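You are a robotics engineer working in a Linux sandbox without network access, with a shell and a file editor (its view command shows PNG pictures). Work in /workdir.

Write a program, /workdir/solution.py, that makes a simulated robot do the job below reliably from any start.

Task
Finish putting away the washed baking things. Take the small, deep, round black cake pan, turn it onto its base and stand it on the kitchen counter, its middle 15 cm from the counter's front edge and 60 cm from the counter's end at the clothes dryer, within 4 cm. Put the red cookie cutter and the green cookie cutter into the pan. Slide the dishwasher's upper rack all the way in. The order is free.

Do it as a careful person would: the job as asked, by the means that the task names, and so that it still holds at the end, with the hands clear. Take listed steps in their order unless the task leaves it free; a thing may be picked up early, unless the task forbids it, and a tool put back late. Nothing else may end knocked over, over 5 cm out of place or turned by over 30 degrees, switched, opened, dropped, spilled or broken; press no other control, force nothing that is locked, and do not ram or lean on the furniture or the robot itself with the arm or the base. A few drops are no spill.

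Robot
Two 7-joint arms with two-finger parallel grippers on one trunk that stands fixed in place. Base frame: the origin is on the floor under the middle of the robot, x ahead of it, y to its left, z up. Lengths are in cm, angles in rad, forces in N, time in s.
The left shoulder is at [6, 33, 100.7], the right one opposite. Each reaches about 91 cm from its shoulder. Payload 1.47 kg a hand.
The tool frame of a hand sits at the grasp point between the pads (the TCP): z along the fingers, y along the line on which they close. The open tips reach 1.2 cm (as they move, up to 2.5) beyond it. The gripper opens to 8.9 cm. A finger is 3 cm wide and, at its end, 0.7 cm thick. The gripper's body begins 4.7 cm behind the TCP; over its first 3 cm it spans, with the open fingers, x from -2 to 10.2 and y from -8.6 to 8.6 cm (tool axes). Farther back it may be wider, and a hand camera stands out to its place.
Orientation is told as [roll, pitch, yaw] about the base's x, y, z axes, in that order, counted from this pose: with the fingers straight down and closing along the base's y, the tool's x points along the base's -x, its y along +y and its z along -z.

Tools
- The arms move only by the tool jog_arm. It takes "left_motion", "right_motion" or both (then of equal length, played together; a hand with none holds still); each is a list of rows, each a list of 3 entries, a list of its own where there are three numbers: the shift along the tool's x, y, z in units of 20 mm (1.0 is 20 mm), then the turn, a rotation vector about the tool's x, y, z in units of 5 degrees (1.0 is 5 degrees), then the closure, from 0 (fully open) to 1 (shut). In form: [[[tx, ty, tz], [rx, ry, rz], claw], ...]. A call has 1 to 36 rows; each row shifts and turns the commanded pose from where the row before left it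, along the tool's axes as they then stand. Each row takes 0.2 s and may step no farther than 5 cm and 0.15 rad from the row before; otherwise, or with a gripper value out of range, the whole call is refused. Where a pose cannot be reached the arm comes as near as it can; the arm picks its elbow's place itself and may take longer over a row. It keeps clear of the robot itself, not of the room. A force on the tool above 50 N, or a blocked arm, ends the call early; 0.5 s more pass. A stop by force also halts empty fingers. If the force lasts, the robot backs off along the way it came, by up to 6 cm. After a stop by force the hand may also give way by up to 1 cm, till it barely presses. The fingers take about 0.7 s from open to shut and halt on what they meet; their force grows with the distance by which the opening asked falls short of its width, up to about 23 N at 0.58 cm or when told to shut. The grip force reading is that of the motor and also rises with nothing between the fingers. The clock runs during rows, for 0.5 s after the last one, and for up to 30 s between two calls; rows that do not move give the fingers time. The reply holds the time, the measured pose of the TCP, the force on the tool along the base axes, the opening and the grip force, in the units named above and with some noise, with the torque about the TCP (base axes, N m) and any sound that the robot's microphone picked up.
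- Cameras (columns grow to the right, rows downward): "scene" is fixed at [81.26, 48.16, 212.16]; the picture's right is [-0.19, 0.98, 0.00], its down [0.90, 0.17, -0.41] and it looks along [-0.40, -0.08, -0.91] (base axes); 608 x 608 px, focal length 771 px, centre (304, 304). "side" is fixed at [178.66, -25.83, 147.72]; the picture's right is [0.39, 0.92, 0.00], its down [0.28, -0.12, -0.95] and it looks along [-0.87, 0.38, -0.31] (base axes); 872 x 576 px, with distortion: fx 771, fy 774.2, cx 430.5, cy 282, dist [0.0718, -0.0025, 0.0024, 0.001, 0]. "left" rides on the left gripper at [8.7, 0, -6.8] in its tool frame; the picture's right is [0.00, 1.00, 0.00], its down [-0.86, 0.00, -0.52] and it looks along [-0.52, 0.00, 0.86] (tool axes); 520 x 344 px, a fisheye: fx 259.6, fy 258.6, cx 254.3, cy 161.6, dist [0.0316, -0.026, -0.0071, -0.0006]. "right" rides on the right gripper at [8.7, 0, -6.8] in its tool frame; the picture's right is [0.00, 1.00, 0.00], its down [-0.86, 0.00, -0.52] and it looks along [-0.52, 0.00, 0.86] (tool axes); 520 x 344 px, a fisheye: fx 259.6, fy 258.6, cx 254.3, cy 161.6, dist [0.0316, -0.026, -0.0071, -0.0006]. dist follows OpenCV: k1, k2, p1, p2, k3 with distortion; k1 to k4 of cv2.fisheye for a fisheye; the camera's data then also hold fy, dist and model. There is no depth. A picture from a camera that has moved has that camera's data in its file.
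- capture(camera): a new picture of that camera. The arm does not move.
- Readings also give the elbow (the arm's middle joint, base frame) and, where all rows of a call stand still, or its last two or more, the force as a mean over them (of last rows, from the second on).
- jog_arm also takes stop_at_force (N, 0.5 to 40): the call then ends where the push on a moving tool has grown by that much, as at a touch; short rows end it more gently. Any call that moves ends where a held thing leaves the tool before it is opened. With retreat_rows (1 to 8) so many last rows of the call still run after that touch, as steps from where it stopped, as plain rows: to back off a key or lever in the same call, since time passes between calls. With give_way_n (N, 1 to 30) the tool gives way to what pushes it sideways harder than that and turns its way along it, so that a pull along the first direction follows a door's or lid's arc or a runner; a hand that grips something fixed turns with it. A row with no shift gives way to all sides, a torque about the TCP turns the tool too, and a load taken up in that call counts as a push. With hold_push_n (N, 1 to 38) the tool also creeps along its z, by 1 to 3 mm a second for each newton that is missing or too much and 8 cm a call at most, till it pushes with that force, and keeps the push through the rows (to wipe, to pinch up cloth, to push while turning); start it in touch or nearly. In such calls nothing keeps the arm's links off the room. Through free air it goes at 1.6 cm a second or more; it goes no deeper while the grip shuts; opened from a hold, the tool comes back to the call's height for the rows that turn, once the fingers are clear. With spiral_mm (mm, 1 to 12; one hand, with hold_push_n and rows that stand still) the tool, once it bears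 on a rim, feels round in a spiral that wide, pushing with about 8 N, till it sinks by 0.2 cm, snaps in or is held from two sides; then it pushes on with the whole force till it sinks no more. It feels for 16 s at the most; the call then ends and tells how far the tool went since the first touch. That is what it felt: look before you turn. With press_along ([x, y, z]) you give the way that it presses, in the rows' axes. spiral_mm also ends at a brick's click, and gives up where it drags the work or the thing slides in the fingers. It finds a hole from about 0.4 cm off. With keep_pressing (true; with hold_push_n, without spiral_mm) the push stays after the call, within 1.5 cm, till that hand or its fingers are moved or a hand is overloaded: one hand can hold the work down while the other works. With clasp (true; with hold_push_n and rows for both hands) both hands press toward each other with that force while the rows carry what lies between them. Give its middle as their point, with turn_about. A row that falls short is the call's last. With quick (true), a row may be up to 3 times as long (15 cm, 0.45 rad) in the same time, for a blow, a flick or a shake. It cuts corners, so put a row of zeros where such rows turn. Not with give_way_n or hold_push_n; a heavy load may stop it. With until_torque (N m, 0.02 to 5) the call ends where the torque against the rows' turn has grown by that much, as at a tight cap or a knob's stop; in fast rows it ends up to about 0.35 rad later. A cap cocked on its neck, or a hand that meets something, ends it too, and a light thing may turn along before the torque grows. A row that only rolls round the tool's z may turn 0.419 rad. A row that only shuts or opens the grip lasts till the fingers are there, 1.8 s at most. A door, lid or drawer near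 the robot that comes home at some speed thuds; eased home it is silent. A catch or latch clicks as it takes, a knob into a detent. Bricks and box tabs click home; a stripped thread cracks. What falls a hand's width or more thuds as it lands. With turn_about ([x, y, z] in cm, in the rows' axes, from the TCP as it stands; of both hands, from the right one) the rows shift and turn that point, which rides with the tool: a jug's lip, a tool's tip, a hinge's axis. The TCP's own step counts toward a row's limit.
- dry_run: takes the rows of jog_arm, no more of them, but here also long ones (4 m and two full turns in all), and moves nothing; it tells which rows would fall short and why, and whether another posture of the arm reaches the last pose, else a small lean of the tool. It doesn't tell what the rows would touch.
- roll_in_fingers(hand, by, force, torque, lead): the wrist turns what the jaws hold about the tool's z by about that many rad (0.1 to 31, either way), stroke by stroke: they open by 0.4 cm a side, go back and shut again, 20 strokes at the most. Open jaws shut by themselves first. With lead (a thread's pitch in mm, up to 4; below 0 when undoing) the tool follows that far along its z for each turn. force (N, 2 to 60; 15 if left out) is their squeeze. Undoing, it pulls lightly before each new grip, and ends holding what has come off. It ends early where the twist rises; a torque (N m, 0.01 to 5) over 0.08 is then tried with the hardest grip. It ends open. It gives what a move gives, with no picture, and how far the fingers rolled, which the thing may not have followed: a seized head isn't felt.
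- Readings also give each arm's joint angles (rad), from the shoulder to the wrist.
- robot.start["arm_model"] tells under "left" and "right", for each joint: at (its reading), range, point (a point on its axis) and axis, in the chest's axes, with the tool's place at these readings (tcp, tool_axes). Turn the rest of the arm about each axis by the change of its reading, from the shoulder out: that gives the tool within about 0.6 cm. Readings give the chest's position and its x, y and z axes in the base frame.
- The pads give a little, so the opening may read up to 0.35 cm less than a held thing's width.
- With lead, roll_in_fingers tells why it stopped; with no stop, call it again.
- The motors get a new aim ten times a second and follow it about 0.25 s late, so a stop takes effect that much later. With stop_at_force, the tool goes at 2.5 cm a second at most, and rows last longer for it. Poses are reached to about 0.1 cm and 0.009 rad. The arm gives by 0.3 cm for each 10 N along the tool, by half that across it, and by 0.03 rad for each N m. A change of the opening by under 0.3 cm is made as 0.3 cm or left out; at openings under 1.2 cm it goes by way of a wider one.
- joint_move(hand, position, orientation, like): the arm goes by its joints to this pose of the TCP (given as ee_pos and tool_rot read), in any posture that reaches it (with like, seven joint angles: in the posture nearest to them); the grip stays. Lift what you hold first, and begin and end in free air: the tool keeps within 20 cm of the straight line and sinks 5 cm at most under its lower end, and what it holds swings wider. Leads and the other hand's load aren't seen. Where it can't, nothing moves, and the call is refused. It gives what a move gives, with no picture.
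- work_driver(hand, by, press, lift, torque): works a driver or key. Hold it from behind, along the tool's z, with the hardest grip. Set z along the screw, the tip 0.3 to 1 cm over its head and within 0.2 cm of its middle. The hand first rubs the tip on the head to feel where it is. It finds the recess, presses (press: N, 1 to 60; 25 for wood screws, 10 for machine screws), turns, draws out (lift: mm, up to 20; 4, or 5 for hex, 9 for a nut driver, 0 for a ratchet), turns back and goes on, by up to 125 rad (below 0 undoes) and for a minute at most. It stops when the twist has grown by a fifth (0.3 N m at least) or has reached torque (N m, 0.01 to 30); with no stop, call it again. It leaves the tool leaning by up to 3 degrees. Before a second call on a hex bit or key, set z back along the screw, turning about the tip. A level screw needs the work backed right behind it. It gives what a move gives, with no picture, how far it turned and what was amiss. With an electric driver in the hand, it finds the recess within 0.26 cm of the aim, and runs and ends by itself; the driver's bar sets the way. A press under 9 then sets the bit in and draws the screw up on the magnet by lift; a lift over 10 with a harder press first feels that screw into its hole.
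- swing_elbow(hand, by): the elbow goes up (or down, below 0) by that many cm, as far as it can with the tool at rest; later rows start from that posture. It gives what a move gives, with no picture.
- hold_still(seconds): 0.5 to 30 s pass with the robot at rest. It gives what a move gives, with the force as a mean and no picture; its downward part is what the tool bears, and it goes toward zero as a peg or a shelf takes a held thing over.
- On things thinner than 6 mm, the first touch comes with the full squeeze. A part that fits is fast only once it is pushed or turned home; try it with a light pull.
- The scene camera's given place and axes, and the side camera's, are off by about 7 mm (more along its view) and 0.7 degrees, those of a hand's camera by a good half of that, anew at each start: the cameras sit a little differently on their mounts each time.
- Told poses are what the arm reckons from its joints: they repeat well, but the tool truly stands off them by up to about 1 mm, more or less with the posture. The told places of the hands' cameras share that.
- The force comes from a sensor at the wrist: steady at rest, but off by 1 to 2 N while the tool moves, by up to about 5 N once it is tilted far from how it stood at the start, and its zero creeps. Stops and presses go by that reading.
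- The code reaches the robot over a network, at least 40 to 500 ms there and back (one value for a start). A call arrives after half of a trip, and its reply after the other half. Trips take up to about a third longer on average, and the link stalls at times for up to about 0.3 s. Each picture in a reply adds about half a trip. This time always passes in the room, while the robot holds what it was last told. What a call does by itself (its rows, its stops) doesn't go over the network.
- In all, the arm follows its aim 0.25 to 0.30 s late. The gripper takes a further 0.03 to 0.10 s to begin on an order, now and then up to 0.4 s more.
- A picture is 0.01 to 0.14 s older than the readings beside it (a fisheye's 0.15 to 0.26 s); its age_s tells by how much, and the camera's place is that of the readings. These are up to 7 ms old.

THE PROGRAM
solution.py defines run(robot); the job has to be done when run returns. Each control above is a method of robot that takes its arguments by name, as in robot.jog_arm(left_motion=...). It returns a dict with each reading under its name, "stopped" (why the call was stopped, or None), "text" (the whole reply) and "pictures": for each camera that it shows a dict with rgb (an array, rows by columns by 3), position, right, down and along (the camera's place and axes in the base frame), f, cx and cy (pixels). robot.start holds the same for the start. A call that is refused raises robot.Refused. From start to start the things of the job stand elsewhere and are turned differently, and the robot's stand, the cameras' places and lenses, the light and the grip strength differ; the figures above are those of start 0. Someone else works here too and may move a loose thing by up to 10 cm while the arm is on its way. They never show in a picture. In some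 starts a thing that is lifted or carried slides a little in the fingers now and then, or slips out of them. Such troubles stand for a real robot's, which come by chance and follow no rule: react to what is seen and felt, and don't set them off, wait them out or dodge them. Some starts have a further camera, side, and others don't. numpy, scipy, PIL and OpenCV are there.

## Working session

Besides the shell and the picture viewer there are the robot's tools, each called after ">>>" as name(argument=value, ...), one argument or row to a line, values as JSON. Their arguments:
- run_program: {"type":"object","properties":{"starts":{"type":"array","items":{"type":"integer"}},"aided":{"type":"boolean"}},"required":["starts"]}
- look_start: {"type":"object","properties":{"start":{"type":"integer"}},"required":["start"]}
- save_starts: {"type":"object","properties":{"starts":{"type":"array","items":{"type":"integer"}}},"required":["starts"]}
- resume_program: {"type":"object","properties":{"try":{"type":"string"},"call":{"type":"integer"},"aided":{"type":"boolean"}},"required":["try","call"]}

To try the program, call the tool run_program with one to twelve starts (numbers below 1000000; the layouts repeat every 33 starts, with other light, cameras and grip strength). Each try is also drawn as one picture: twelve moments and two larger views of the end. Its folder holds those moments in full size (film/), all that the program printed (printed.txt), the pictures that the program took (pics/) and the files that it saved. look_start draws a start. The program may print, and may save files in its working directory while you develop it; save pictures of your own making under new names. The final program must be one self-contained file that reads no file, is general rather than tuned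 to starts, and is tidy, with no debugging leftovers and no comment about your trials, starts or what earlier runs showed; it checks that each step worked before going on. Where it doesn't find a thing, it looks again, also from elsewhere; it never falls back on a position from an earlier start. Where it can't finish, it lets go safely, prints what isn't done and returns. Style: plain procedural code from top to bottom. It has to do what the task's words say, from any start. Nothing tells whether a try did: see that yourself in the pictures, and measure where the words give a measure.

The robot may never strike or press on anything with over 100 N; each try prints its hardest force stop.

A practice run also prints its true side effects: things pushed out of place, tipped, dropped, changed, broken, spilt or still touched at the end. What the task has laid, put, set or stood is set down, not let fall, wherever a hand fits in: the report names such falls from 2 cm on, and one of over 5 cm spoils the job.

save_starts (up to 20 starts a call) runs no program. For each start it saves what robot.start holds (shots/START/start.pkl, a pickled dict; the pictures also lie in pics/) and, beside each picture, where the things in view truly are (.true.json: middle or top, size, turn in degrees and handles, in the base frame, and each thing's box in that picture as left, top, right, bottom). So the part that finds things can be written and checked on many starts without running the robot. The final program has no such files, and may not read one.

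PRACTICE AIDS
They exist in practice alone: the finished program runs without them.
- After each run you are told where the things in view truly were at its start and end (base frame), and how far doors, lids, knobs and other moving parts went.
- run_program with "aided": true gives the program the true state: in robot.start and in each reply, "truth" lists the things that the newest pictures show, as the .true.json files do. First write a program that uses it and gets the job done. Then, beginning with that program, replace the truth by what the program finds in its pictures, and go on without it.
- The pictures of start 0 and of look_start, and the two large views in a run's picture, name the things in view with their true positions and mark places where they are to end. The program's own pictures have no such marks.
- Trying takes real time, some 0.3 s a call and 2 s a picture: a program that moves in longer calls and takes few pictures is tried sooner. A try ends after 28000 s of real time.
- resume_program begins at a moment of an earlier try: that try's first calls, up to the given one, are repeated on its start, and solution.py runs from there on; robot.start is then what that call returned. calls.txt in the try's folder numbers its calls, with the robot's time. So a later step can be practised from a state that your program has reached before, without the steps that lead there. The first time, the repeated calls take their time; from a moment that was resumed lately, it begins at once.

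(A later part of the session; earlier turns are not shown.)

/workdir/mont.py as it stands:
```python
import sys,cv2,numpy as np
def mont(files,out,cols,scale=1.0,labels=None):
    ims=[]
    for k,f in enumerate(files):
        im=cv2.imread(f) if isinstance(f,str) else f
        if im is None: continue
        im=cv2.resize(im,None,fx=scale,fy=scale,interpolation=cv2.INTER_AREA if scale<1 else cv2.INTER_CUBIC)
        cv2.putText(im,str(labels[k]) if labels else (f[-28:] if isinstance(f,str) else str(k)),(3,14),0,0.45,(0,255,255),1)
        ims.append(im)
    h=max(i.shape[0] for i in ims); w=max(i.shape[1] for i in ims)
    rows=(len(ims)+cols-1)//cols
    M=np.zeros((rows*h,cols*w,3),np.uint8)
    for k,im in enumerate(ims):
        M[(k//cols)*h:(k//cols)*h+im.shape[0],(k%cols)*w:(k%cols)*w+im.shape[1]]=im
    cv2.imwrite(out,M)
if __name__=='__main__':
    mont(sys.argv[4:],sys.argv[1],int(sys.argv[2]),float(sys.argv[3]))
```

```bash
cd /workdir; cat > truth.py <<'E'
import pickle,json,glob,os,numpy as np
def load(i):
    s=pickle.load(open(f'/workdir/shots/{i}/start.pkl','rb'))
    T={}
    for f in glob.glob(f'/workdir/shots/{i}/pics/*.true.json'):
        for t in json.load(open(f))['things']:
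            T[(t['name'],tuple(t.get('centre',t.get('top'))))]=t
    return s,list(T.values())
def frame(T):
    "origin: goal; u along the counter away from dryer, v into the counter"
    r=[t for t in T if t['name']=='upper dishwasher rack'][0]
    v=-np.array(r['axis'][:2]); v/=np.linalg.norm(v); u=np.array([v[1],-v[0]])
    c=np.array(r['centre'][:2])
    o=c-38.6*u+2.8*v   # on the edge, in front of goal
    return o,u,v
def starts(): return sorted(int(d) for d in os.listdir('/workdir/shots'))
if __name__=='__main__':
  allt={}
  for i in starts():
    s,T=load(i); o,u,v=frame(T)
    K=lambda p:(np.round([(np.array(p[:2])-o)@u,(np.array(p[:2])-o)@v],1).tolist())
    print(i,len(s['pictures']),'ang',round(np.degrees(np.arctan2(v[1],v[0]))),'o',o.round(1),'robot',K([0,0]),'pan',[K(t['centre']) for t in T if t['name']=='cake pan'],'cut',[K(t['centre']) for t in T if t['name']=='cookie mold'],'L',K(s['left_ee_pos']),'R',K(s['right_ee_pos']),[t['now'] for t in T if 'rack' in t['name']], 'cam',K(s['pictures']['scene']['position']),s['pictures']['scene']['position'][2])
    for t in T:
        if t['name'] not in('cookie mold',): allt.setdefault(t['name'],[]).append((K(t.get('centre',t.get('top'))),t.get('centre',t.get('top'))[2],t.get('size')))
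  for k,l in allt.items(): print(k,len(l),l[0],np.ptp([a[0] for a in l],axis=0))
E
python3 truth.py
```

```text
0 4 ang 90 o [17. 54.] robot [-17.0, -54.0] pan [[46.4, -13.0]] cut [[13.0, 2.7], [25.6, 9.0]] L [16.9, -3.5] R [14.9, -51.7] [36.0] cam [64.3, -5.8] 212.16
1 4 ang 45 o [43.1 26.3] robot [-11.9, -49.0] pan [[46.6, -13.1]] cut [[18.1, 17.8], [8.4, 22.7]] L [-3.5, -10.8] R [22.7, -30.7] [36.0] cam [0.5, -4.6] 178.79
2 4 ang 45 o [50.2 26.3] robot [-16.9, -54.1] pan [[46.4, -13.1]] cut [[8.5, 18.4], [22.0, 8.0]] L [-4.4, -17.0] R [17.3, -34.9] [36.0] cam [0.5, -6.4] 179.28
3 4 ang 45 o [46.7 29.8] robot [-12.0, -54.1] pan [[46.4, -13.1]] cut [[13.9, 3.6], [14.3, 17.8]] L [-5.1, -15.5] R [21.9, -34.3] [36.0] cam [-0.0, 9.7] 176.98
4 4 ang 45 o [46.7 22.7] robot [-17.0, -49.0] pan [[46.4, -13.1]] cut [[16.5, 13.3], [21.4, 21.2]] L [-6.8, -11.2] R [19.9, -35.7] [36.0] cam [-6.7, -7.1] 178.06
5 4 ang 45 o [46.7 22.7] robot [-17.0, -49.0] pan [[46.4, -13.1]] cut [[24.0, 11.9], [13.0, 16.0]] L [-3.2, -12.4] R [20.2, -36.8] [36.0] cam [-0.7, 4.0] 178.95
6 4 ang 45 o [46.7 29.8] robot [-12.0, -54.1] pan [[46.4, -13.1]] cut [[9.5, 15.1], [22.8, 3.1]] L [-5.0, -15.5] R [23.0, -36.4] [36.0] cam [10.9, -3.4] 181.31
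7 4 ang 0 o [ 54. -17.] robot [-17.0, -54.0] pan [[46.4, -13.0]] cut [[10.6, 7.4], [36.2, 2.4]] L [-12.6, -15.0] R [54.1, -35.3] [36.0] cam [-15.5, -7.4] 184.39
8 4 ang 45 o [43.1 26.3] robot [-11.9, -49.0] pan [[46.5, -13.0]] cut [[12.2, 24.1], [8.2, 2.7]] L [-0.1, -4.3] R [22.9, -31.0] [36.0] cam [-16.1, 0.7] 210.82
9 4 ang 45 o [46.7 29.8] robot [-12.0, -54.1] pan [[46.4, -13.1]] cut [[16.3, 12.0], [8.8, 10.6]] L [-4.3, -15.7] R [23.4, -37.0] [36.0] cam [-6.8, -8.6] 179.25
10 4 ang 45 o [46.7 29.8] robot [-12.0, -54.1] pan [[46.4, -13.1]] cut [[14.0, 12.6], [36.3, 3.9]] L [-1.4, -16.4] R [23.4, -37.3] [36.0] cam [0.3, -8.0] 180.83
11 4 ang 45 o [46.7 22.7] robot [-17.0, -49.0] pan [[46.4, -13.1]] cut [[12.7, 11.6], [16.8, 3.4]] L [-0.2, -13.7] R [19.7, -35.3] [36.0] cam [-4.4, 0.6] 178.74
12 4 ang 45 o [50.2 19.2] robot [-21.9, -49.0] pan [[46.4, -13.1]] cut [[21.8, 23.6], [9.3, 15.2]] L [-7.4, -12.7] R [15.1, -36.1] [36.0] cam [1.9, -29.7] 176.58
13 4 ang 45 o [46.7 22.7] robot [-17.0, -49.0] pan [[46.4, -13.1]] cut [[14.4, 8.4], [16.4, 22.7]] L [-4.6, -11.8] R [19.8, -35.7] [36.0] cam [-20.3, 13.0] 208.98
14 4 ang 45 o [50.2 26.3] robot [-16.9, -54.1] pan [[46.4, -13.1]] cut [[8.8, 8.4], [9.4, 24.8]] L [-9.6, -15.6] R [18.3, -37.1] [36.0] cam [-6.5, -0.6] 177.04
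15 4 ang 45 o [39.6 29.8] robot [-6.9, -49.0] pan [[46.4, -13.1]] cut [[14.8, 8.9], [25.1, 18.5]] L [3.2, -11.2] R [25.7, -27.4] [36.0] cam [26.0, -1.3] 179.78
16 4 ang 45 o [43.1 26.3] robot [-11.9, -49.0] pan [[46.6, -13.1]] cut [[11.0, 19.0], [11.9, 8.7]] L [-0.7, -4.1] R [21.5, -28.7] [36.0] cam [-9.2, -3.3] 176.36
17 4 ang 45 o [50.2 19.2] robot [-21.9, -49.0] pan [[46.4, -13.1]] cut [[22.1, 23.9], [24.3, 13.5]] L [-5.4, -13.5] R [13.4, -32.2] [36.0] cam [-6.5, -1.4] 178.69
18 4 ang 45 o [46.7 22.7] robot [-17.0, -49.0] pan [[46.4, -13.1]] cut [[17.8, 4.6], [9.5, 4.2]] L [-1.0, -13.3] R [19.9, -35.9] [36.0] cam [-7.5, -2.1] 178.34
19 4 ang 45 o [46.7 36.9] robot [-6.9, -59.1] pan [[46.4, -13.1]] cut [[14.7, 4.1], [18.2, 19.8]] L [-0.1, -20.5] R [19.3, -40.7] [36.0] cam [-11.1, 4.9] 175.68
20 4 ang 45 o [43.1 26.3] robot [-11.9, -49.0] pan [[46.5, -13.0]] cut [[8.6, 13.9], [7.9, 6.3]] L [1.6, -12.3] R [15.6, -32.7] [36.0] cam [-8.1, 2.6] 176.44
21 4 ang 45 o [46.7 22.7] robot [-17.0, -49.0] pan [[46.4, -13.1]] cut [[-4.7, 2.6], [7.1, 9.4]] L [-7.0, -11.2] R [19.2, -34.0] [36.0] cam [-28.2, -0.8] 207.67
22 4 ang 45 o [46.7 22.7] robot [-17.0, -49.0] pan [[46.4, -13.1]] cut [[24.1, 24.0], [25.5, 14.4]] L [-1.1, -13.2] R [20.2, -36.6] [36.0] cam [-12.5, -24.2] 173.95
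23 4 ang 45 o [46.7 29.8] robot [-12.0, -54.1] pan [[46.4, -13.1]] cut [[27.4, 9.7], [12.2, 3.5]] L [-0.9, -16.5] R [22.8, -36.0] [36.0] cam [25.3, -8.0] 181.84
24 4 ang 45 o [46.7 22.7] robot [-17.0, -49.0] pan [[46.4, -13.1]] cut [[9.8, 16.2], [24.1, 18.2]] L [-1.8, -13.0] R [19.2, -33.9] [36.0] cam [0.1, -7.0] 179.62
25 4 ang 45 o [50.2 19.2] robot [-21.9, -49.0] pan [[46.4, -13.1]] cut [[23.3, 19.7], [8.2, 8.1]] L [-9.0, -12.1] R [14.0, -33.6] [36.0] cam [-18.6, -2.0] 211.57
26 4 ang 45 o [46.7 22.7] robot [-17.0, -49.0] pan [[46.4, -13.1]] cut [[38.4, 2.2], [7.6, 20.7]] L [-4.5, -12.0] R [19.6, -35.0] [36.0] cam [-9.2, 7.7] 176.65
27 4 ang 45 o [39.6 29.8] robot [-6.9, -49.0] pan [[46.4, -13.1]] cut [[37.3, 2.1], [19.3, 21.2]] L [4.3, -11.5] R [28.1, -31.6] [36.0] cam [0.2, -16.6] 178.3
28 4 ang 45 o [46.7 29.8] robot [-12.0, -54.1] pan [[46.4, -13.1]] cut [[26.6, 9.9], [23.8, 22.2]] L [-1.9, -16.2] R [23.1, -36.7] [36.0] cam [-0.1, -2.6] 178.83
29 4 ang 0 o [ 54. -17.] robot [-17.0, -54.0] pan [[46.4, -13.0]] cut [[18.6, 24.7], [34.6, 3.9]] L [-13.9, -22.1] R [54.0, -35.4] [36.0] cam [-14.1, 4.4] 188.14
30 4 ang 45 o [46.7 22.7] robot [-17.0, -49.0] pan [[46.4, -13.1]] cut [[11.7, 11.3], [41.6, 3.6]] L [2.1, -14.8] R [19.1, -33.8] [36.0] cam [-8.3, 2.2] 178.01
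31 4 ang 45 o [46.7 22.7] robot [-17.0, -49.0] pan [[46.4, -13.1]] cut [[26.5, 24.7], [13.1, 7.5]] L [-1.2, -13.2] R [19.0, -33.6] [36.0] cam [0.6, -10.0] 179.92
32 4 ang 45 o [43.1 26.3] robot [-11.9, -49.0] pan [[46.6, -13.1]] cut [[20.7, 5.6], [12.4, 21.4]] L [0.8, -12.0] R [22.6, -30.6] [36.0] cam [-14.6, -1.2] 174.66
33 4 ang 90 o [17. 54.] robot [-17.0, -54.0] pan [[46.4, -13.0]] cut [[13.0, 2.7], [25.6, 9.0]] L [19.8, -13.2] R [14.5, -47.9] [36.0] cam [45.0, -16.4] 181.27
40 4 ang 0 o [ 54. -17.] robot [-17.0, -54.0] pan [[46.4, -13.0]] cut [[10.6, 7.4], [36.2, 2.4]] L [-10.4, -15.4] R [26.8, -16.2] [36.0] cam [-5.0, 11.0] 176.64
66 4 ang 90 o [17. 54.] robot [-17.0, -54.0] pan [[46.4, -13.0]] cut [[13.0, 2.7], [25.6, 9.0]] L [16.7, -7.8] R [14.6, -49.0] [36.0] cam [36.7, -12.7] 183.91
73 4 ang 0 o [ 54. -17.] robot [-17.0, -54.0] pan [[46.4, -13.0]] cut [[10.6, 7.4], [36.2, 2.4]] L [-12.1, -22.3] R [30.4, -18.8] [36.0] cam [-5.6, -7.6] 178.73
cake pan 37 ([46.4, -13.0], 73.3, [15.8, 15.4, 4.2]) [0.2 0.1]
left counter 37 ([10.0, 13.0], 91.0, [22.0, 132.0]) [0.1 0.1]
upper dishwasher rack 37 ([38.6, -2.8], 67.5, None) [0. 0.]
cup size dial 20 ([35.8, 8.2], 113.2, None) [0.1 0. ]
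brewer lid 9 ([40.0, 14.5], 117.3, None) [0.1 0. ]
brew button 10 ([44.0, 8.6], 113.2, None) [0.1 0.1]
pod coffee brewer 5 ([40.0, 23.5], 104.0, [16.0, 30.0, 26.0]) [0. 0.]
shaker lid 33 ([-24.4, 15.9], 109.9, [9.6, 9.6, 4.8]) [0.1 0.1]
shaker cup 28 ([-24.4, 15.9], 99.3, [9.0, 8.8, 16.5]) [0.1 0.1]
radio tuning knob 14 ([-13.4, 28.8], 125.8, None) [0.1 0.1]
drink mix tub 3 ([-37.0, 16.0], 95.7, [9.2, 9.2, 9.5]) [0.  0.1]
```

View /workdir/runs/003_start7/pics/000_side.png

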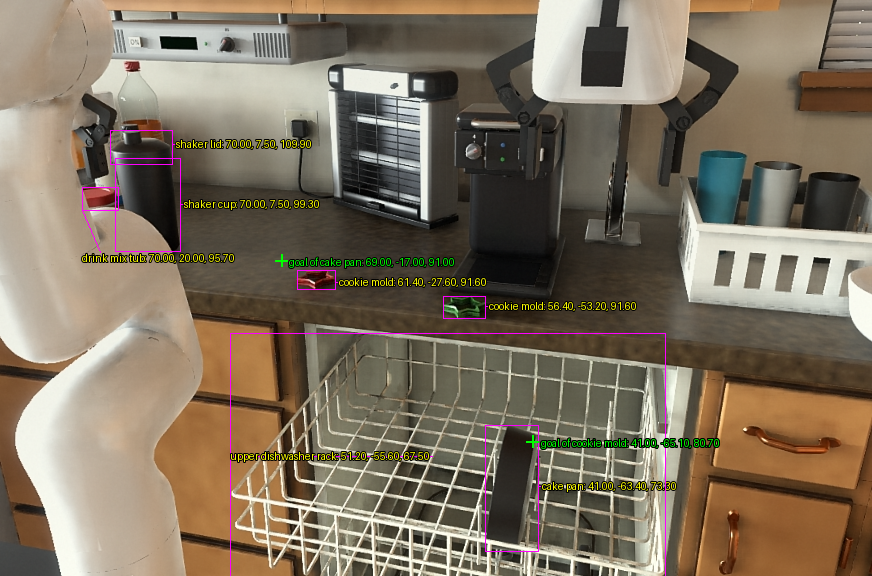

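View /workdir/runs/004_start1/pics/000_side.png

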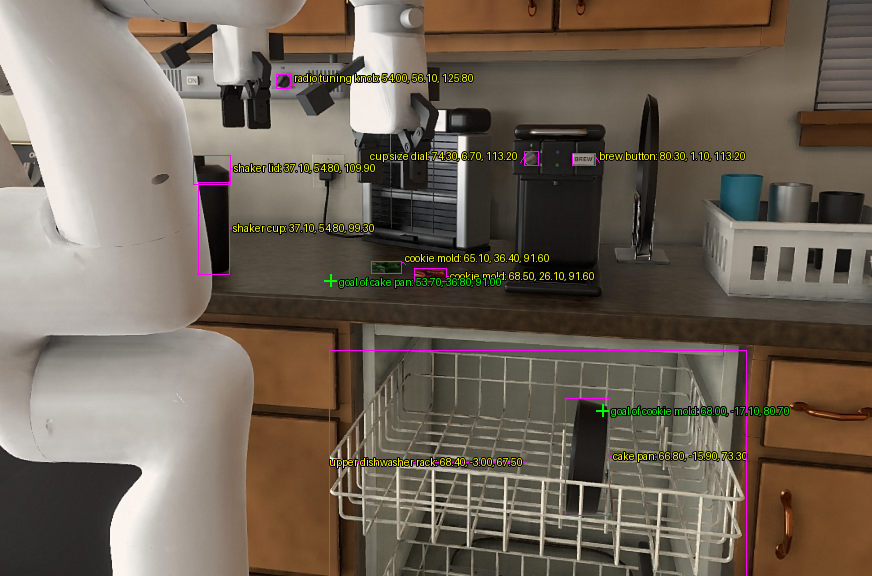

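```bash
cd /workdir; cat > base.py <<'E'
import time, pickle
import numpy as np, cv2
from scipy.spatial.transform import Rotation as Rot
R0=np.diag([-1.,1,-1])
def unit(a):
    a=np.array(a,float); return a/np.linalg.norm(a)
def pose(r,h):
    return np.array(r[h+'_ee_pos'],float), Rot.from_euler('xyz',r[h+'_tool_rot']).as_matrix()@R0
def rpy(R): return Rot.from_matrix(R@R0).as_euler('xyz').tolist()
def axes(z,x):
    z=unit(z); x=np.array(x,float); x=unit(x-z*(x@z)); return np.column_stack([x,np.cross(z,x),z])
def rows_to(p,R,p1,R1,claw,step=3.0,turn=0.12):
    rv=Rot.from_matrix(R.T@R1).as_rotvec()
    n=max(1,int(np.ceil(max(np.linalg.norm(p1-p)/step,np.linalg.norm(rv)/turn))))
    rows=[];d=Rot.from_rotvec(rv/n).as_matrix()
    for i in range(n):
        rows.append([(R.T@(p1-p)/n/2).tolist(),(np.degrees(rv/n)/5).tolist(),claw]); R=R@d
    return rows
def kframe(r):
    t=[t for t in r['truth'] if t['name']=='upper dishwasher rack'][0]
    v=-np.array(t['axis']); v/=np.linalg.norm(v); u=np.array([v[1],-v[0],0])
    o=np.array(t['centre'])-38.6*u+2.8*v-(36-t['now'])*v; o[2]=0
    return o,np.column_stack([u,v,[0,0,1]])
E
cat > ex1.py <<'E'
def run(robot):
    S={'r':robot.start}
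    o,K=kframe(robot.start)
    def go(h,p,z,x,claw=0,**kw):
        p0,Ra=pose(S['r'],h)
        rows=rows_to(p0,Ra,o+K@np.array(p,float),K@axes(z,x),claw)
        t=time.time()
        d=robot.dry_run(**{h+'_motion':rows[:36]}); print('DRY',{k:v for k,v in d.items()})
        for i in range(0,len(rows),36):
            S['r']=robot.jog_arm(**{h+'_motion':rows[i:i+36]},**kw)
        r=S['r']; print(r['text'],list(r),list(r['pictures']),time.time()-t)
        print('K pos',K.T@(pose(r,h)[0]-o))
    def cap(*c):
        for a in c:
            r=robot.capture(camera=a); print('cap',list(r),r['text'])
    go('left',[20,-13,105],[0,0,-1],[-1,0,0]); cap('left')
    go('left',[32,-13,92],[.5,0,-1],[-1,0,0]); cap('left','side')
    go('left',[32,-15,98],[1,0,-1],[0,-1,0]); cap('left','side')
    go('left',[34,-13,88],[1,0,-.4],[0,-1,0],0.7); cap('left','side','scene')
E
cat base.py ex1.py > solution.py
```

```text
(no output)
```

>>> run_program(
  starts=[0],
  aided=true,
)

```text
start 0: the program ran to its end; ended at 12 s after 16 calls; force stops 0; side effects: none; picture: runs/005_start0/film.png
truly, at the start (base frame, cm): cake pan middle [63.4, 41.0, 73.3], turned -90.0 degrees; left counter top [27.0, 67.0, 91.0], turned -90.0 degrees; cookie mold middle [30.0, 56.7, 91.6], turned 148.0 degrees; cookie mold middle [42.6, 63.0, 91.6], turned -46.0 degrees; upper dishwasher rack middle [55.6, 51.2, 67.5], slid to 36.0 (shut 0.0, open 38.0); cup size dial middle [52.8, 62.2, 113.2], turned to 60.0 degrees (shut 0.0, open 120.0); brewer lid middle [57.0, 68.5, 117.3], turned to -0.0 degrees (shut 0.0, open 80.0); brew button middle [61.0, 62.6, 113.2], slid to -0.0 (shut 0.0, open 0.3); pod coffee brewer middle [57.0, 77.5, 104.0], turned 0.0 degrees
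truly, at the end (base frame, cm): cake pan middle [63.4, 41.0, 73.3], turned -90.0 degrees; left counter top [27.0, 67.0, 91.0], turned -90.0 degrees; cookie mold middle [30.0, 56.7, 91.6], turned 148.0 degrees; cookie mold middle [42.6, 63.0, 91.6], turned -46.0 degrees; upper dishwasher rack middle [55.6, 51.2, 67.5], slid to 36.0 (shut 0.0, open 38.0); cup size dial middle [52.8, 62.2, 113.2], turned to 60.0 degrees (shut 0.0, open 120.0); brew button middle [61.0, 62.6, 113.2], slid to -0.0 (shut 0.0, open 0.3); pod coffee brewer middle [57.0, 77.5, 104.0], turned 0.0 degrees; brewer lid middle [57.0, 68.5, 117.3], turned to -0.0 degrees (shut 0.0, open 80.0)
truly, parts that move: upper dishwasher rack slides from 0 (shut) to 380 (open) mm: 360 at the start, 360 to 360 on the way, 360 at the end; cup size dial turns from 0 (shut) to 120 (open) degrees: 60 at the start, 60 to 60 on the way, 60 at the end; brewer lid turns from 0 (shut) to 80 (open) degrees: -0 at the start, -0 to -0 on the way, -0 at the end; brew button slides from 0 (shut) to 3 (open) mm: -0 at the start, -0 to -0 on the way, -0 at the end
ilt': 0, 'foot_top_z': [91.0, 92.2]}, {'name': 'cookie mold', 'centre': [42.6, 63.0, 91.6], 'size': [4.8, 4.8, 1.2], 'yaw': -46.0, 'tilt': 0, 'foot_top_z': [91.0, 92.2]}, {'name': 'upper dishwasher rack', 'centre': [55.6, 51.2, 67.5], 'handles': [[55.5, 27.5, 76.0]], 'moves': 'slides', 'axis': [0.0, -1.0, 0.0], 'now': 36.0, 'shut_open': [0.0, 38.0]}, {'name': 'cup size dial', 'centre': [52.8, 62.2, 113.2], 'handles': [[52.8, 61.9, 113.2]], 'moves': 'turns', 'axis': [0.0, 1.0, 0.0], 'pivot': [52.8, 62.9, 113.2], 'now': 60.0, 'shut_open': [0.0, 120.0]}, {'name': 'brew button', 'centre': [61.0, 62.6, 113.2], 'handles': [[61.0, 62.2, 113.2]], 'moves': 'slides', 'axis':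 [0.0, 1.0, 0.0], 'now': -0.0, 'shut_open': [0.0, 0.3]}, {'name': 'brewer lid', 'centre': [57.0, 68.5, 117.3], 'handles': [[57.0, 60.6, 117.3]], 'moves': 'turns', 'axis': [-1.0, 0.0, 0.0], 'pivot': [57.0, 74.5, 117.2], 'now': -0.0, 'shut_open': [0.0, 80.0]}, {'name': 'pod coffee brewer', 'centre': [57.0, 77.5, 104.0], 'size': [16.0, 30.0, 26.0], 'yaw': 0.0, 'tilt': 0, 'foot_top_z': [91.0, 117.0]}], 'pictures': {}}
clock: 10.8
left_ee_pos: [50.92, 40.93, 87.97]
left_tool_rot: [-1.187, -0.002, 1.565]
left_wrist_force: [1.6, 0.6, -0.4]
left_moment: [-0.05, 0.02, -0.07]
left_grip_width: 2.69
left_grasp_force: 0.1
left_joint angles: [-1.587, -0.752, 1.499, 2.806, 2.731, 0.997, 2.492]
left_elbow: [11.59, 13.29, 122.3]
right_ee_pos: [31.94, 2.25, 113.93]
right_tool_rot: [0.0, -0.002, 0.0]
right_wrist_force: [0.2, 0.0, 0.0]
right_moment: [-0.01, 0.04, 0.0]
right_grip_width: 8.87
right_grasp_force: 0.1
right_joint angles: [0.84, -0.11, 0.089, 1.669, 0.009, 1.583, -2.213]
right_elbow: [7.0, -31.19, 130.39]
left joints allow a turn about the tool's z of: [6.283, -1.047]
chest position: [0.01, 0.02, 100.7]
chest axes: [[1.0, 0.0, 0.0], [0.0, 1.0, 0.0], [0.0, 0.0, 1.0]] ['stopped', 'text', 'clock', 'left_ee_pos', 'left_tool_rot', 'left_wrist_force', 'left_moment', 'left_grip_width', 'left_grasp_force', 'left_joint angles', 'left_elbow', 'right_ee_pos', 'right_tool_rot', 'right_wrist_force', 'right_moment', 'right_grip_width', 'right_grasp_force', 'right_joint angles', 'right_elbow', "left joints allow a turn about the tool's z of", 'chest position', 'chest axes', 'truth', 'pictures'] [] 2.68375825881958
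K pos [ 33.92 -13.07  87.97]
cap ['stopped', 'text', 'taken', 'truth', 'pictures'] taken
cap ['stopped', 'text', 'taken', 'truth', 'pictures'] taken
cap ['stopped', 'text', 'taken', 'truth', 'pictures'] taken
```

```bash
cd /workdir/runs/005_start0; ls . pics film; cat calls.txt | cut -c1-300; cut -c1-420 printed.txt | head -60
```

```text
.:
calls.txt
film
film.png
pics
printed.txt
solution.py

film:
00_0s.png
01_0s.png
02_5s.png
03_5s.png
04_5s.png
05_11s.png
06_11s.png
07_11s.png
08_11s.png
09_11s.png
10_12s.png
11_12s.png

pics:
000_left.json
000_left.png
000_right.json
000_right.png
000_scene.json
000_scene.png
000_side.json
000_side.png
003_left.json
003_left.png
006_left.json
006_left.png
007_side.json
007_side.png
011_left.json
011_left.png
012_side.json
012_side.png
016_left.json
016_left.png
017_side.json
017_side.png
018_scene.json
018_scene.png
1 0.1 s dry_run
2 1.9 s jog_arm
3 2.1 s capture
4 2.4 s dry_run
5 4.4 s jog_arm
6 4.5 s capture
7 4.8 s capture
8 5.1 s dry_run
9 8.3 s jog_arm
10 8.5 s capture
11 8.7 s capture
12 9.0 s dry_run
13 10.8 s jog_arm
14 11.0 s capture
15 11.2 s capture
16 11.5 s capture
DRY {'stopped': None, 'text': 'every row is in reach', 'every row is in reach': '', 'truth': [{'name': 'cake pan', 'centre': [63.4, 41.0, 73.3], 'size': [15.8, 15.4, 4.2], 'yaw': -90.0, 'tilt': 85, 'foot_top_z': [65.4, 81.1]}, {'name': 'left counter', 'top': [27.0, 67.0, 91.0], 'size': [22.0, 132.0], 'yaw': -90.0}, {'name': 'cookie mold', 'centre': [30.0, 56.7, 91.6], 'size': [4.8, 4.8, 1.2], 'yaw': 148.0, 'tilt': 0,
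clock: 1.9
left_ee_pos: [37.02, 40.99, 105.01]
left_tool_rot: [0.0, 0.0, 0.0]
left_wrist_force: [0.1, 0.0, -0.2]
left_moment: [-0.02, 0.01, 0.0]
left_grip_width: 8.87
left_grasp_force: 0.1
left_joint angles: [-0.955, -0.649, 0.517, 2.292, 0.305, 1.442, 2.571]
left_elbow: [-0.0, 19.99, 126.78]
right_ee_pos: [31.94, 2.25, 113.93]
right_tool_rot: [0.0, 0.0, 0.0]
right_wrist_force: [-0.2, 0.1, -0.3]
right_moment: [-0.02, -0.03, 0.0]
right_grip_width: 8.87
right_grasp_force: 0.1
right_joint angles: [0.84, -0.11, 0.089, 1.667, 0.01, 1.583, -2.215]
right_elbow: [7.0, -31.19, 130.39]
left joints allow a turn about the tool's z of: [6.283, -1.047]
chest position: [0.01, 0.02, 100.7]
chest axes: [[1.0, 0.0, 0.0], [0.0, 1.0, 0.0], [0.0, 0.0, 1.0]] ['stopped', 'text', 'clock', 'left_ee_pos', 'left_tool_rot', 'left_wrist_force', 'left_moment', 'left_grip_width', 'left_grasp_force', 'left_joint angles', 'left_elbow', 'right_ee_pos', 'right_tool_rot', 'right_wrist_force', 'right_moment', 'right_grip_width', 'right_grasp_force', 'right_joint angles', 'right_elbow', "left joints allow a turn about the t
K pos [ 20.02 -13.01 105.01]
cap ['stopped', 'text', 'taken', 'truth', 'pictures'] taken
DRY {'stopped': None, 'text': 'every row is in reach', 'every row is in reach': '', 'truth': [{'name': 'cake pan', 'centre': [63.4, 41.0, 73.3], 'size': [15.8, 15.4, 4.2], 'yaw': -90.0, 'tilt': 85, 'foot_top_z': [65.4, 81.1]}, {'name': 'left counter', 'top': [27.0, 67.0, 91.0], 'size': [22.0, 132.0], 'yaw': -90.0}, {'name': 'cookie mold', 'centre': [30.0, 56.7, 91.6], 'size': [4.8, 4.8, 1.2], 'yaw': 148.0, 'tilt': 0,
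clock: 4.4
left_ee_pos: [48.96, 40.91, 91.97]
left_tool_rot: [0.0, -0.46, -0.004]
left_wrist_force: [0.6, 0.5, 0.2]
left_moment: [-0.08, 0.08, -0.03]
left_grip_width: 8.87
left_grasp_force: 0.2
left_joint angles: [-0.831, -0.342, 0.67, 2.618, 0.717, 0.421, 2.391]
left_elbow: [4.42, 26.4, 129.7]
right_ee_pos: [31.94, 2.25, 113.93]
right_tool_rot: [0.0, 0.0, 0.0]
right_wrist_force: [0.0, -0.1, -0.3]
right_moment: [0.01, 0.01, 0.0]
right_grip_width: 8.87
right_grasp_force: 0.1
right_joint angles: [0.84, -0.11, 0.089, 1.669, 0.009, 1.583, -2.215]
right_elbow: [7.0, -31.19, 130.39]
left joints allow a turn about the tool's z of: [6.283, -1.047]
chest position: [0.01, 0.02, 100.7]
chest axes: [[1.0, 0.0, 0.0], [0.0, 1.0, 0.0], [0.0, 0.0, 1.0]] ['stopped', 'text', 'clock', 'left_ee_pos', 'left_tool_rot', 'left_wrist_force', 'left_moment', 'left_grip_width', 'left_grasp_force', 'left_joint angles', 'left_elbow', 'right_ee_pos', 'right_tool_rot', 'right_wrist_force', 'right_moment', 'right_grip_width', 'right_grasp_force', 'right_joint angles', 'right_elbow', "left joints allow a turn about the t
K pos [ 31.96 -13.09  91.97]
cap ['stopped', 'text', 'taken', 'truth', 'pictures'] taken
cap ['stopped', 'text', 'taken', 'truth', 'pictures'] taken
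DRY {'stopped': None, 'text': 'left hand would fall short: row 12, 13, 14 (row 12: joint 7 at its end (1 is at the shoulder); short by 0.4 cm and 0.122 rad; another posture of the arm reaches the last pose)', 'left hand would fall short': 'row 12, 13, 14 (row 12: joint 7 at its end (1 is at the shoulder); short by 0.4 cm and 0.122 rad; another posture of the arm reaches the last pose)', 'truth': [{'name': 'cake pan',
clock: 8.3
left_ee_pos: [49.03, 39.59, 96.56]
left_tool_rot: [-0.696, -0.21, 1.255]
left_wrist_force: [0.9, 0.5, 0.3]
left_moment: [-0.07, 0.1, -0.05]
left_grip_width: 8.87
left_grasp_force: 0.1
left_joint angles: [-1.323, -0.934, 1.026, 2.658, 1.569, 0.918, 3.058]
left_elbow: [5.01, 10.6, 120.3]
left hand out of reach, approached as far as the arm can: row 12 (row 12: joint 7 at its end (1 is at the shoulder); short by 0.4 cm and 0.122 rad)
right_ee_pos: [31.96, 2.24, 113.92]
right_tool_rot: [0.0, 0.0, 0.0]
```

```bash
cd /workdir; python3 mont.py v/a.png 2 1.8 runs/005_start0/pics/0{03,06,11,16}_left.png; python3 mont.py v/b.png 2 1 runs/005_start0/pics/0{07,12,17}_side.png runs/005_start0/pics/018_scene.png
```

```text
(no output)
```

View /workdir/v/a.png

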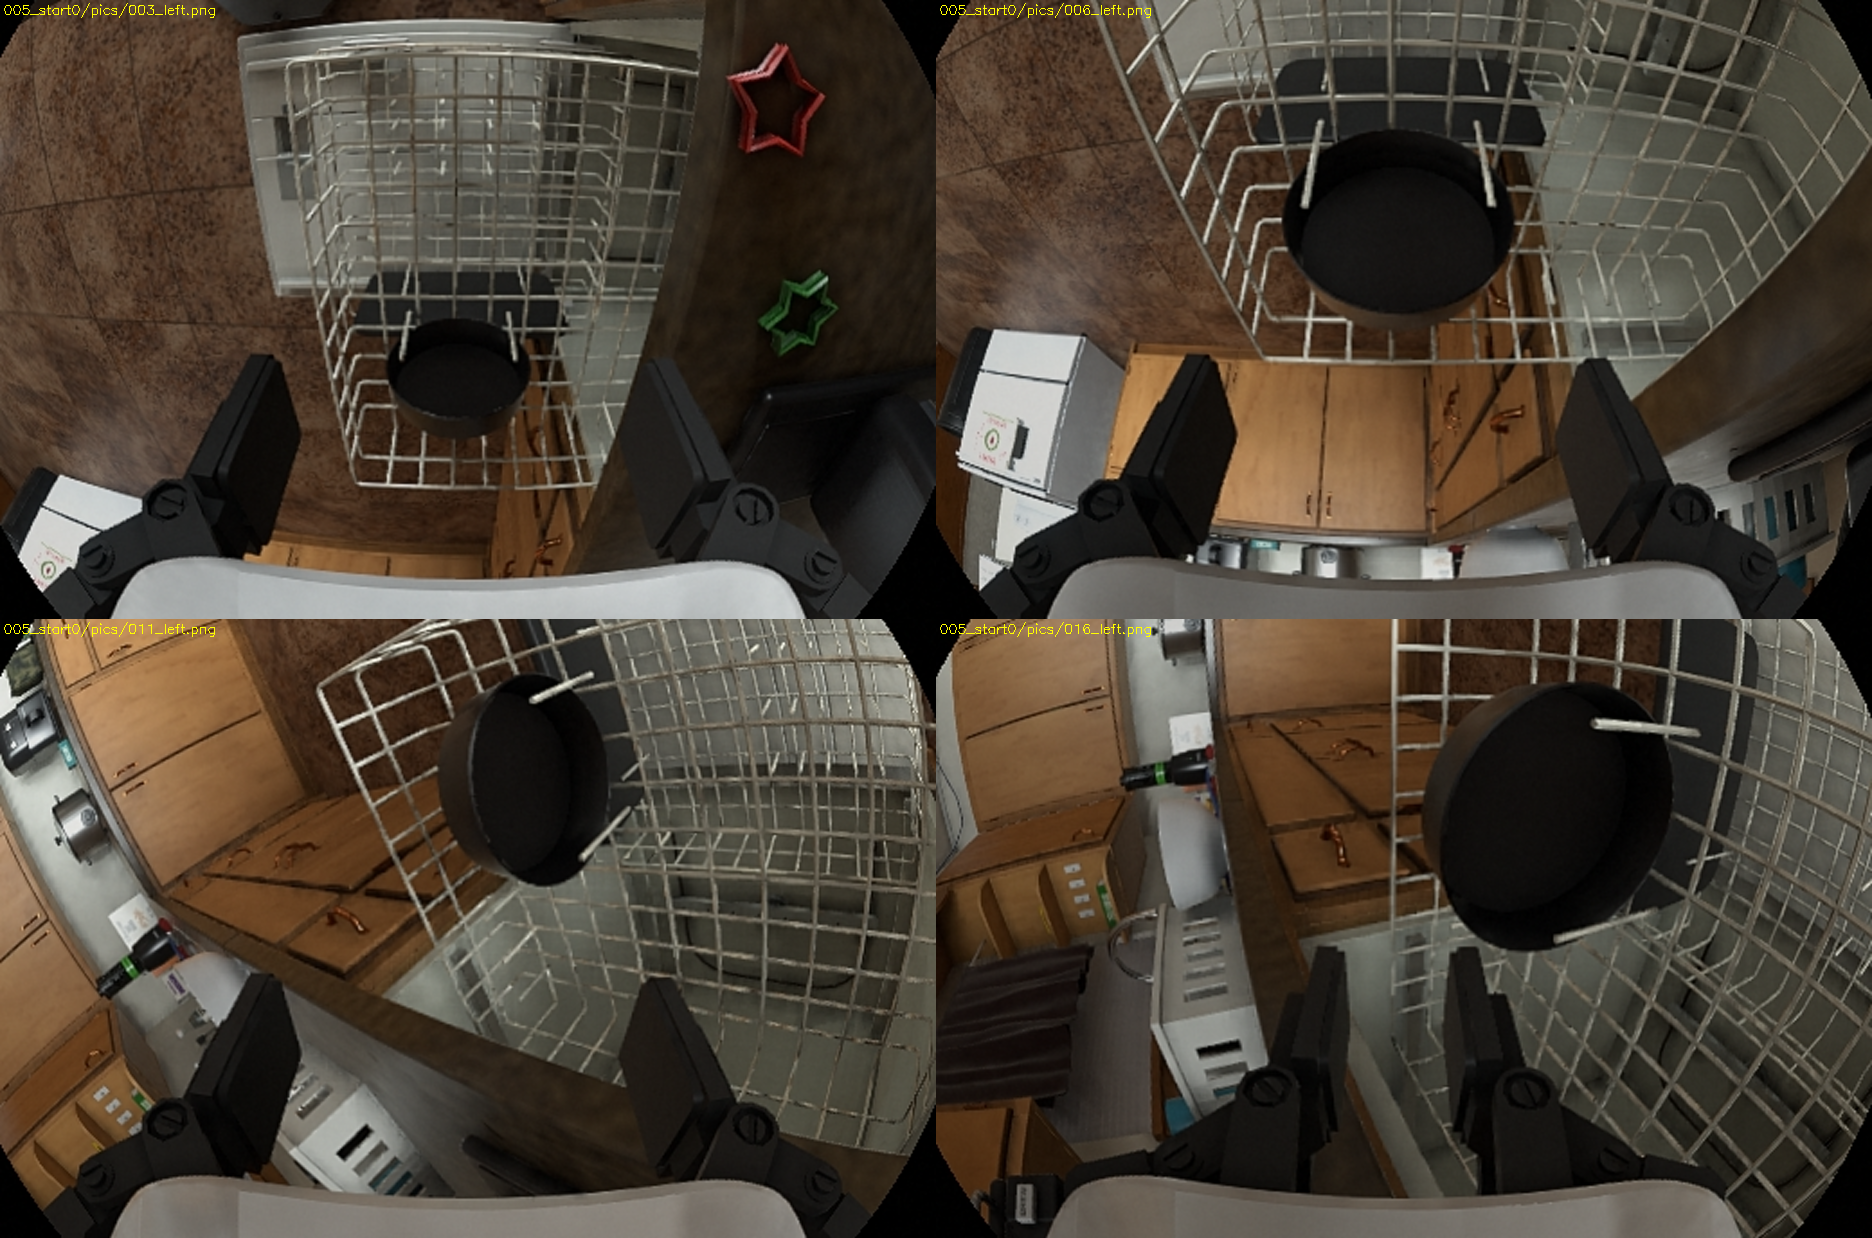

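View /workdir/v/b.png

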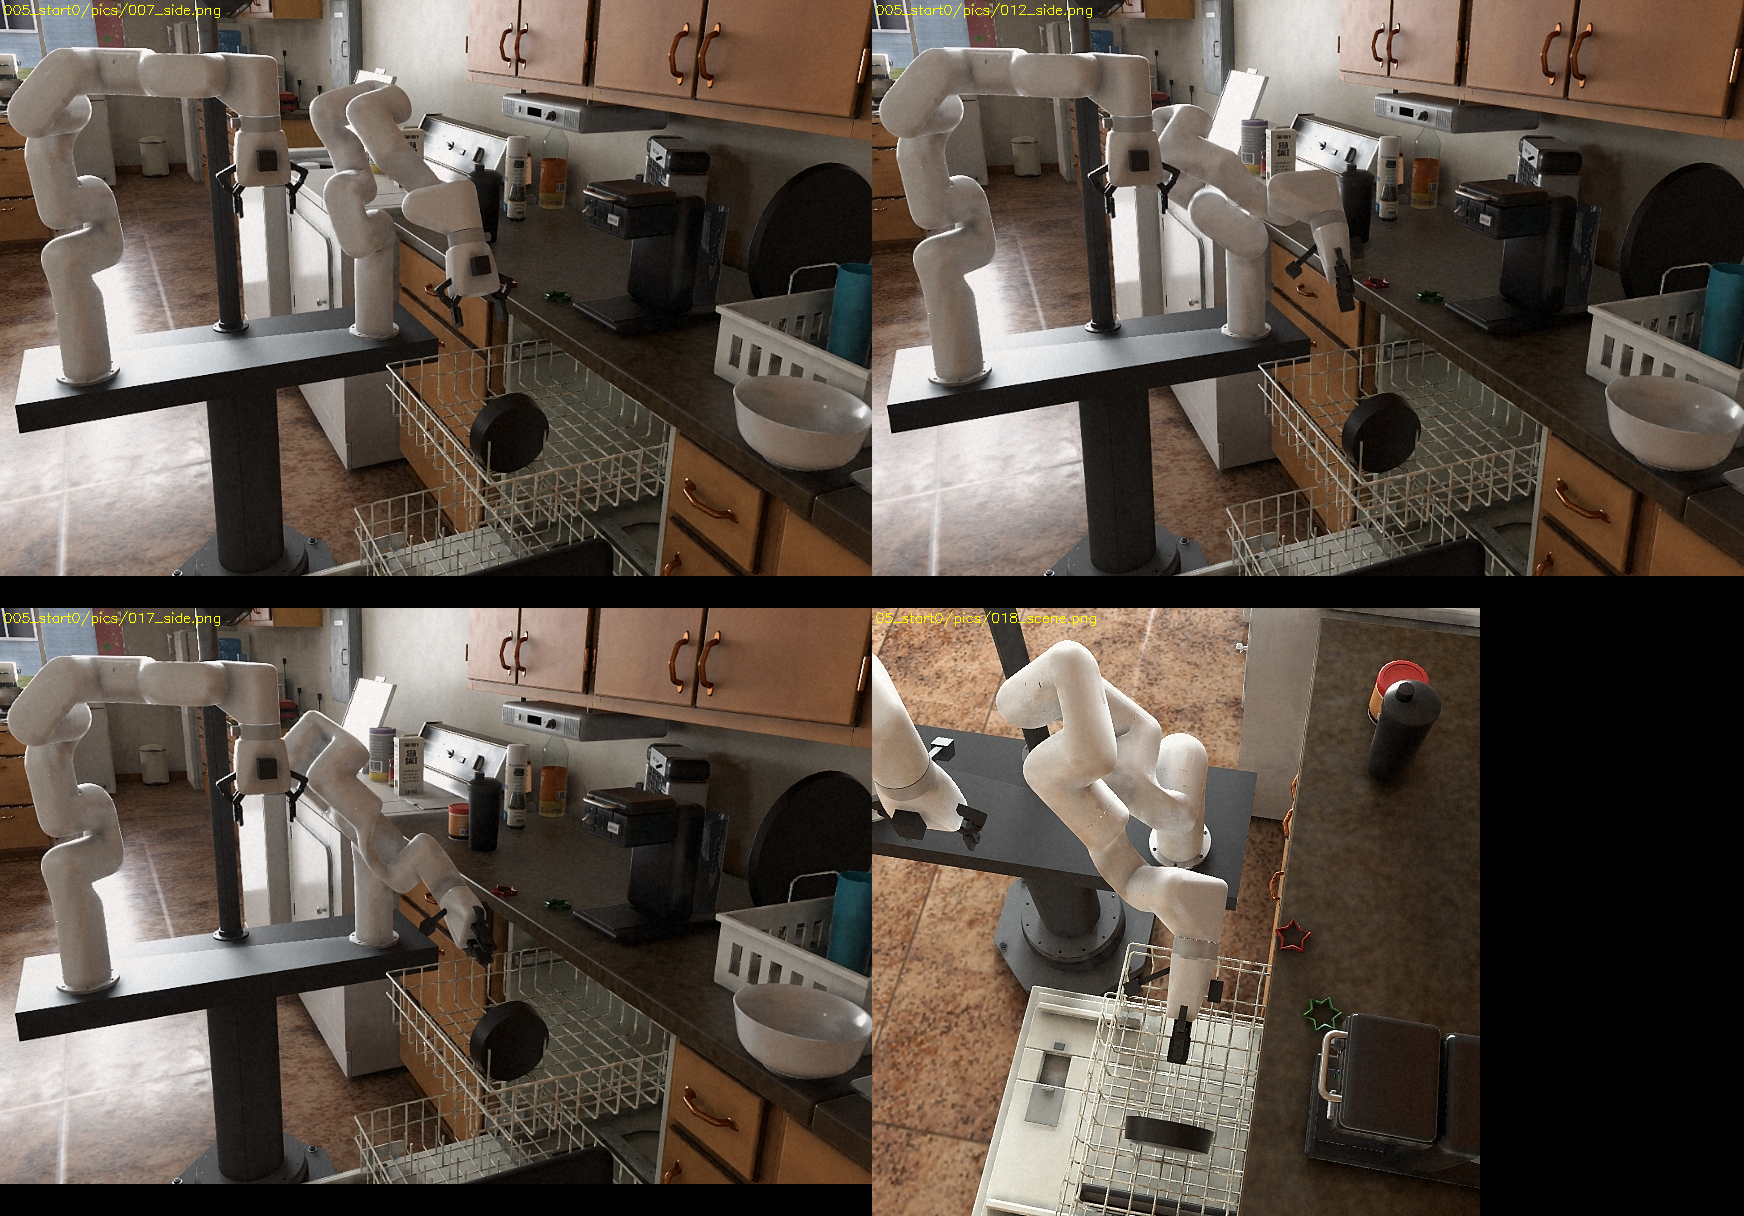

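```bash
cd /workdir; cat > cam.py <<'E'
import json,cv2,numpy as np
def loadpic(f):
    p=json.load(open(f.replace('.png','.json')))
    p={k:(np.array(v) if isinstance(v,list) else v) for k,v in p.items()}
    p['rgb']=cv2.imread(f)[:,:,::-1].copy(); return p
def project(pic,P):
    c=(np.asarray(P,float)-pic['position'])@np.array([pic['right'],pic['down'],pic['along']]).T
    x,y,z=c[...,0],c[...,1],c[...,2]
    m=pic.get('model')
    if m=='fisheye':
        r=np.hypot(x,y)+1e-9; t=np.arctan2(r,z); k=pic['dist']; tt=np.minimum(t,1.4)**2
        s=t*(1+tt*(k[0]+tt*(k[1]+tt*(k[2]+tt*k[3]))))/r; x,y=x*s,y*s
    else:
        z=np.maximum(z,1e-3); x,y=x/z,y/z
        if m:
            k1,k2,p1,p2,k3=pic['dist']; r=np.minimum(x*x+y*y,2); s=1+r*(k1+r*(k2+r*k3))
            x,y=x*s+2*p1*x*y+p2*(r+2*x*x),y*s+p1*(r+2*y*y)+2*p2*x*y
    return np.stack([pic['cx']+pic['f']*x,pic['cy']+pic.get('fy',pic['f'])*y],-1)
def drawbox(im,pic,o,K,b,col,s=1):
    u0,u1,v0,v1,z0,z1=b
    C=np.array([[u,v,z] for u in(u0,u1) for v in(v0,v1) for z in(z0,z1)],float)
    for i in range(8):
        for j in range(i):
            if bin(i^j).count('1')==1:
                P=o+np.linspace(C[i],C[j],30)@K.T
                ok=(P-pic['position'])@pic['along']>2
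                if ok.sum()>1: cv2.polylines(im,[((project(pic,P[ok])+.5)*s-.5).clip(-5000,5000).round().astype(np.int32)],False,col,1,cv2.LINE_AA)
def Kof(i):
    import truth
    s,T=truth.load(i); o,u,v=truth.frame(T)
    return np.array([*o,0]),np.array([[u[0],v[0],0],[u[1],v[1],0],[0,0,1]])
E
python3 mont.py v/a.png 3 0.72 shots/{2..16}/pics/000_side.png
```

```text
(no output)
```

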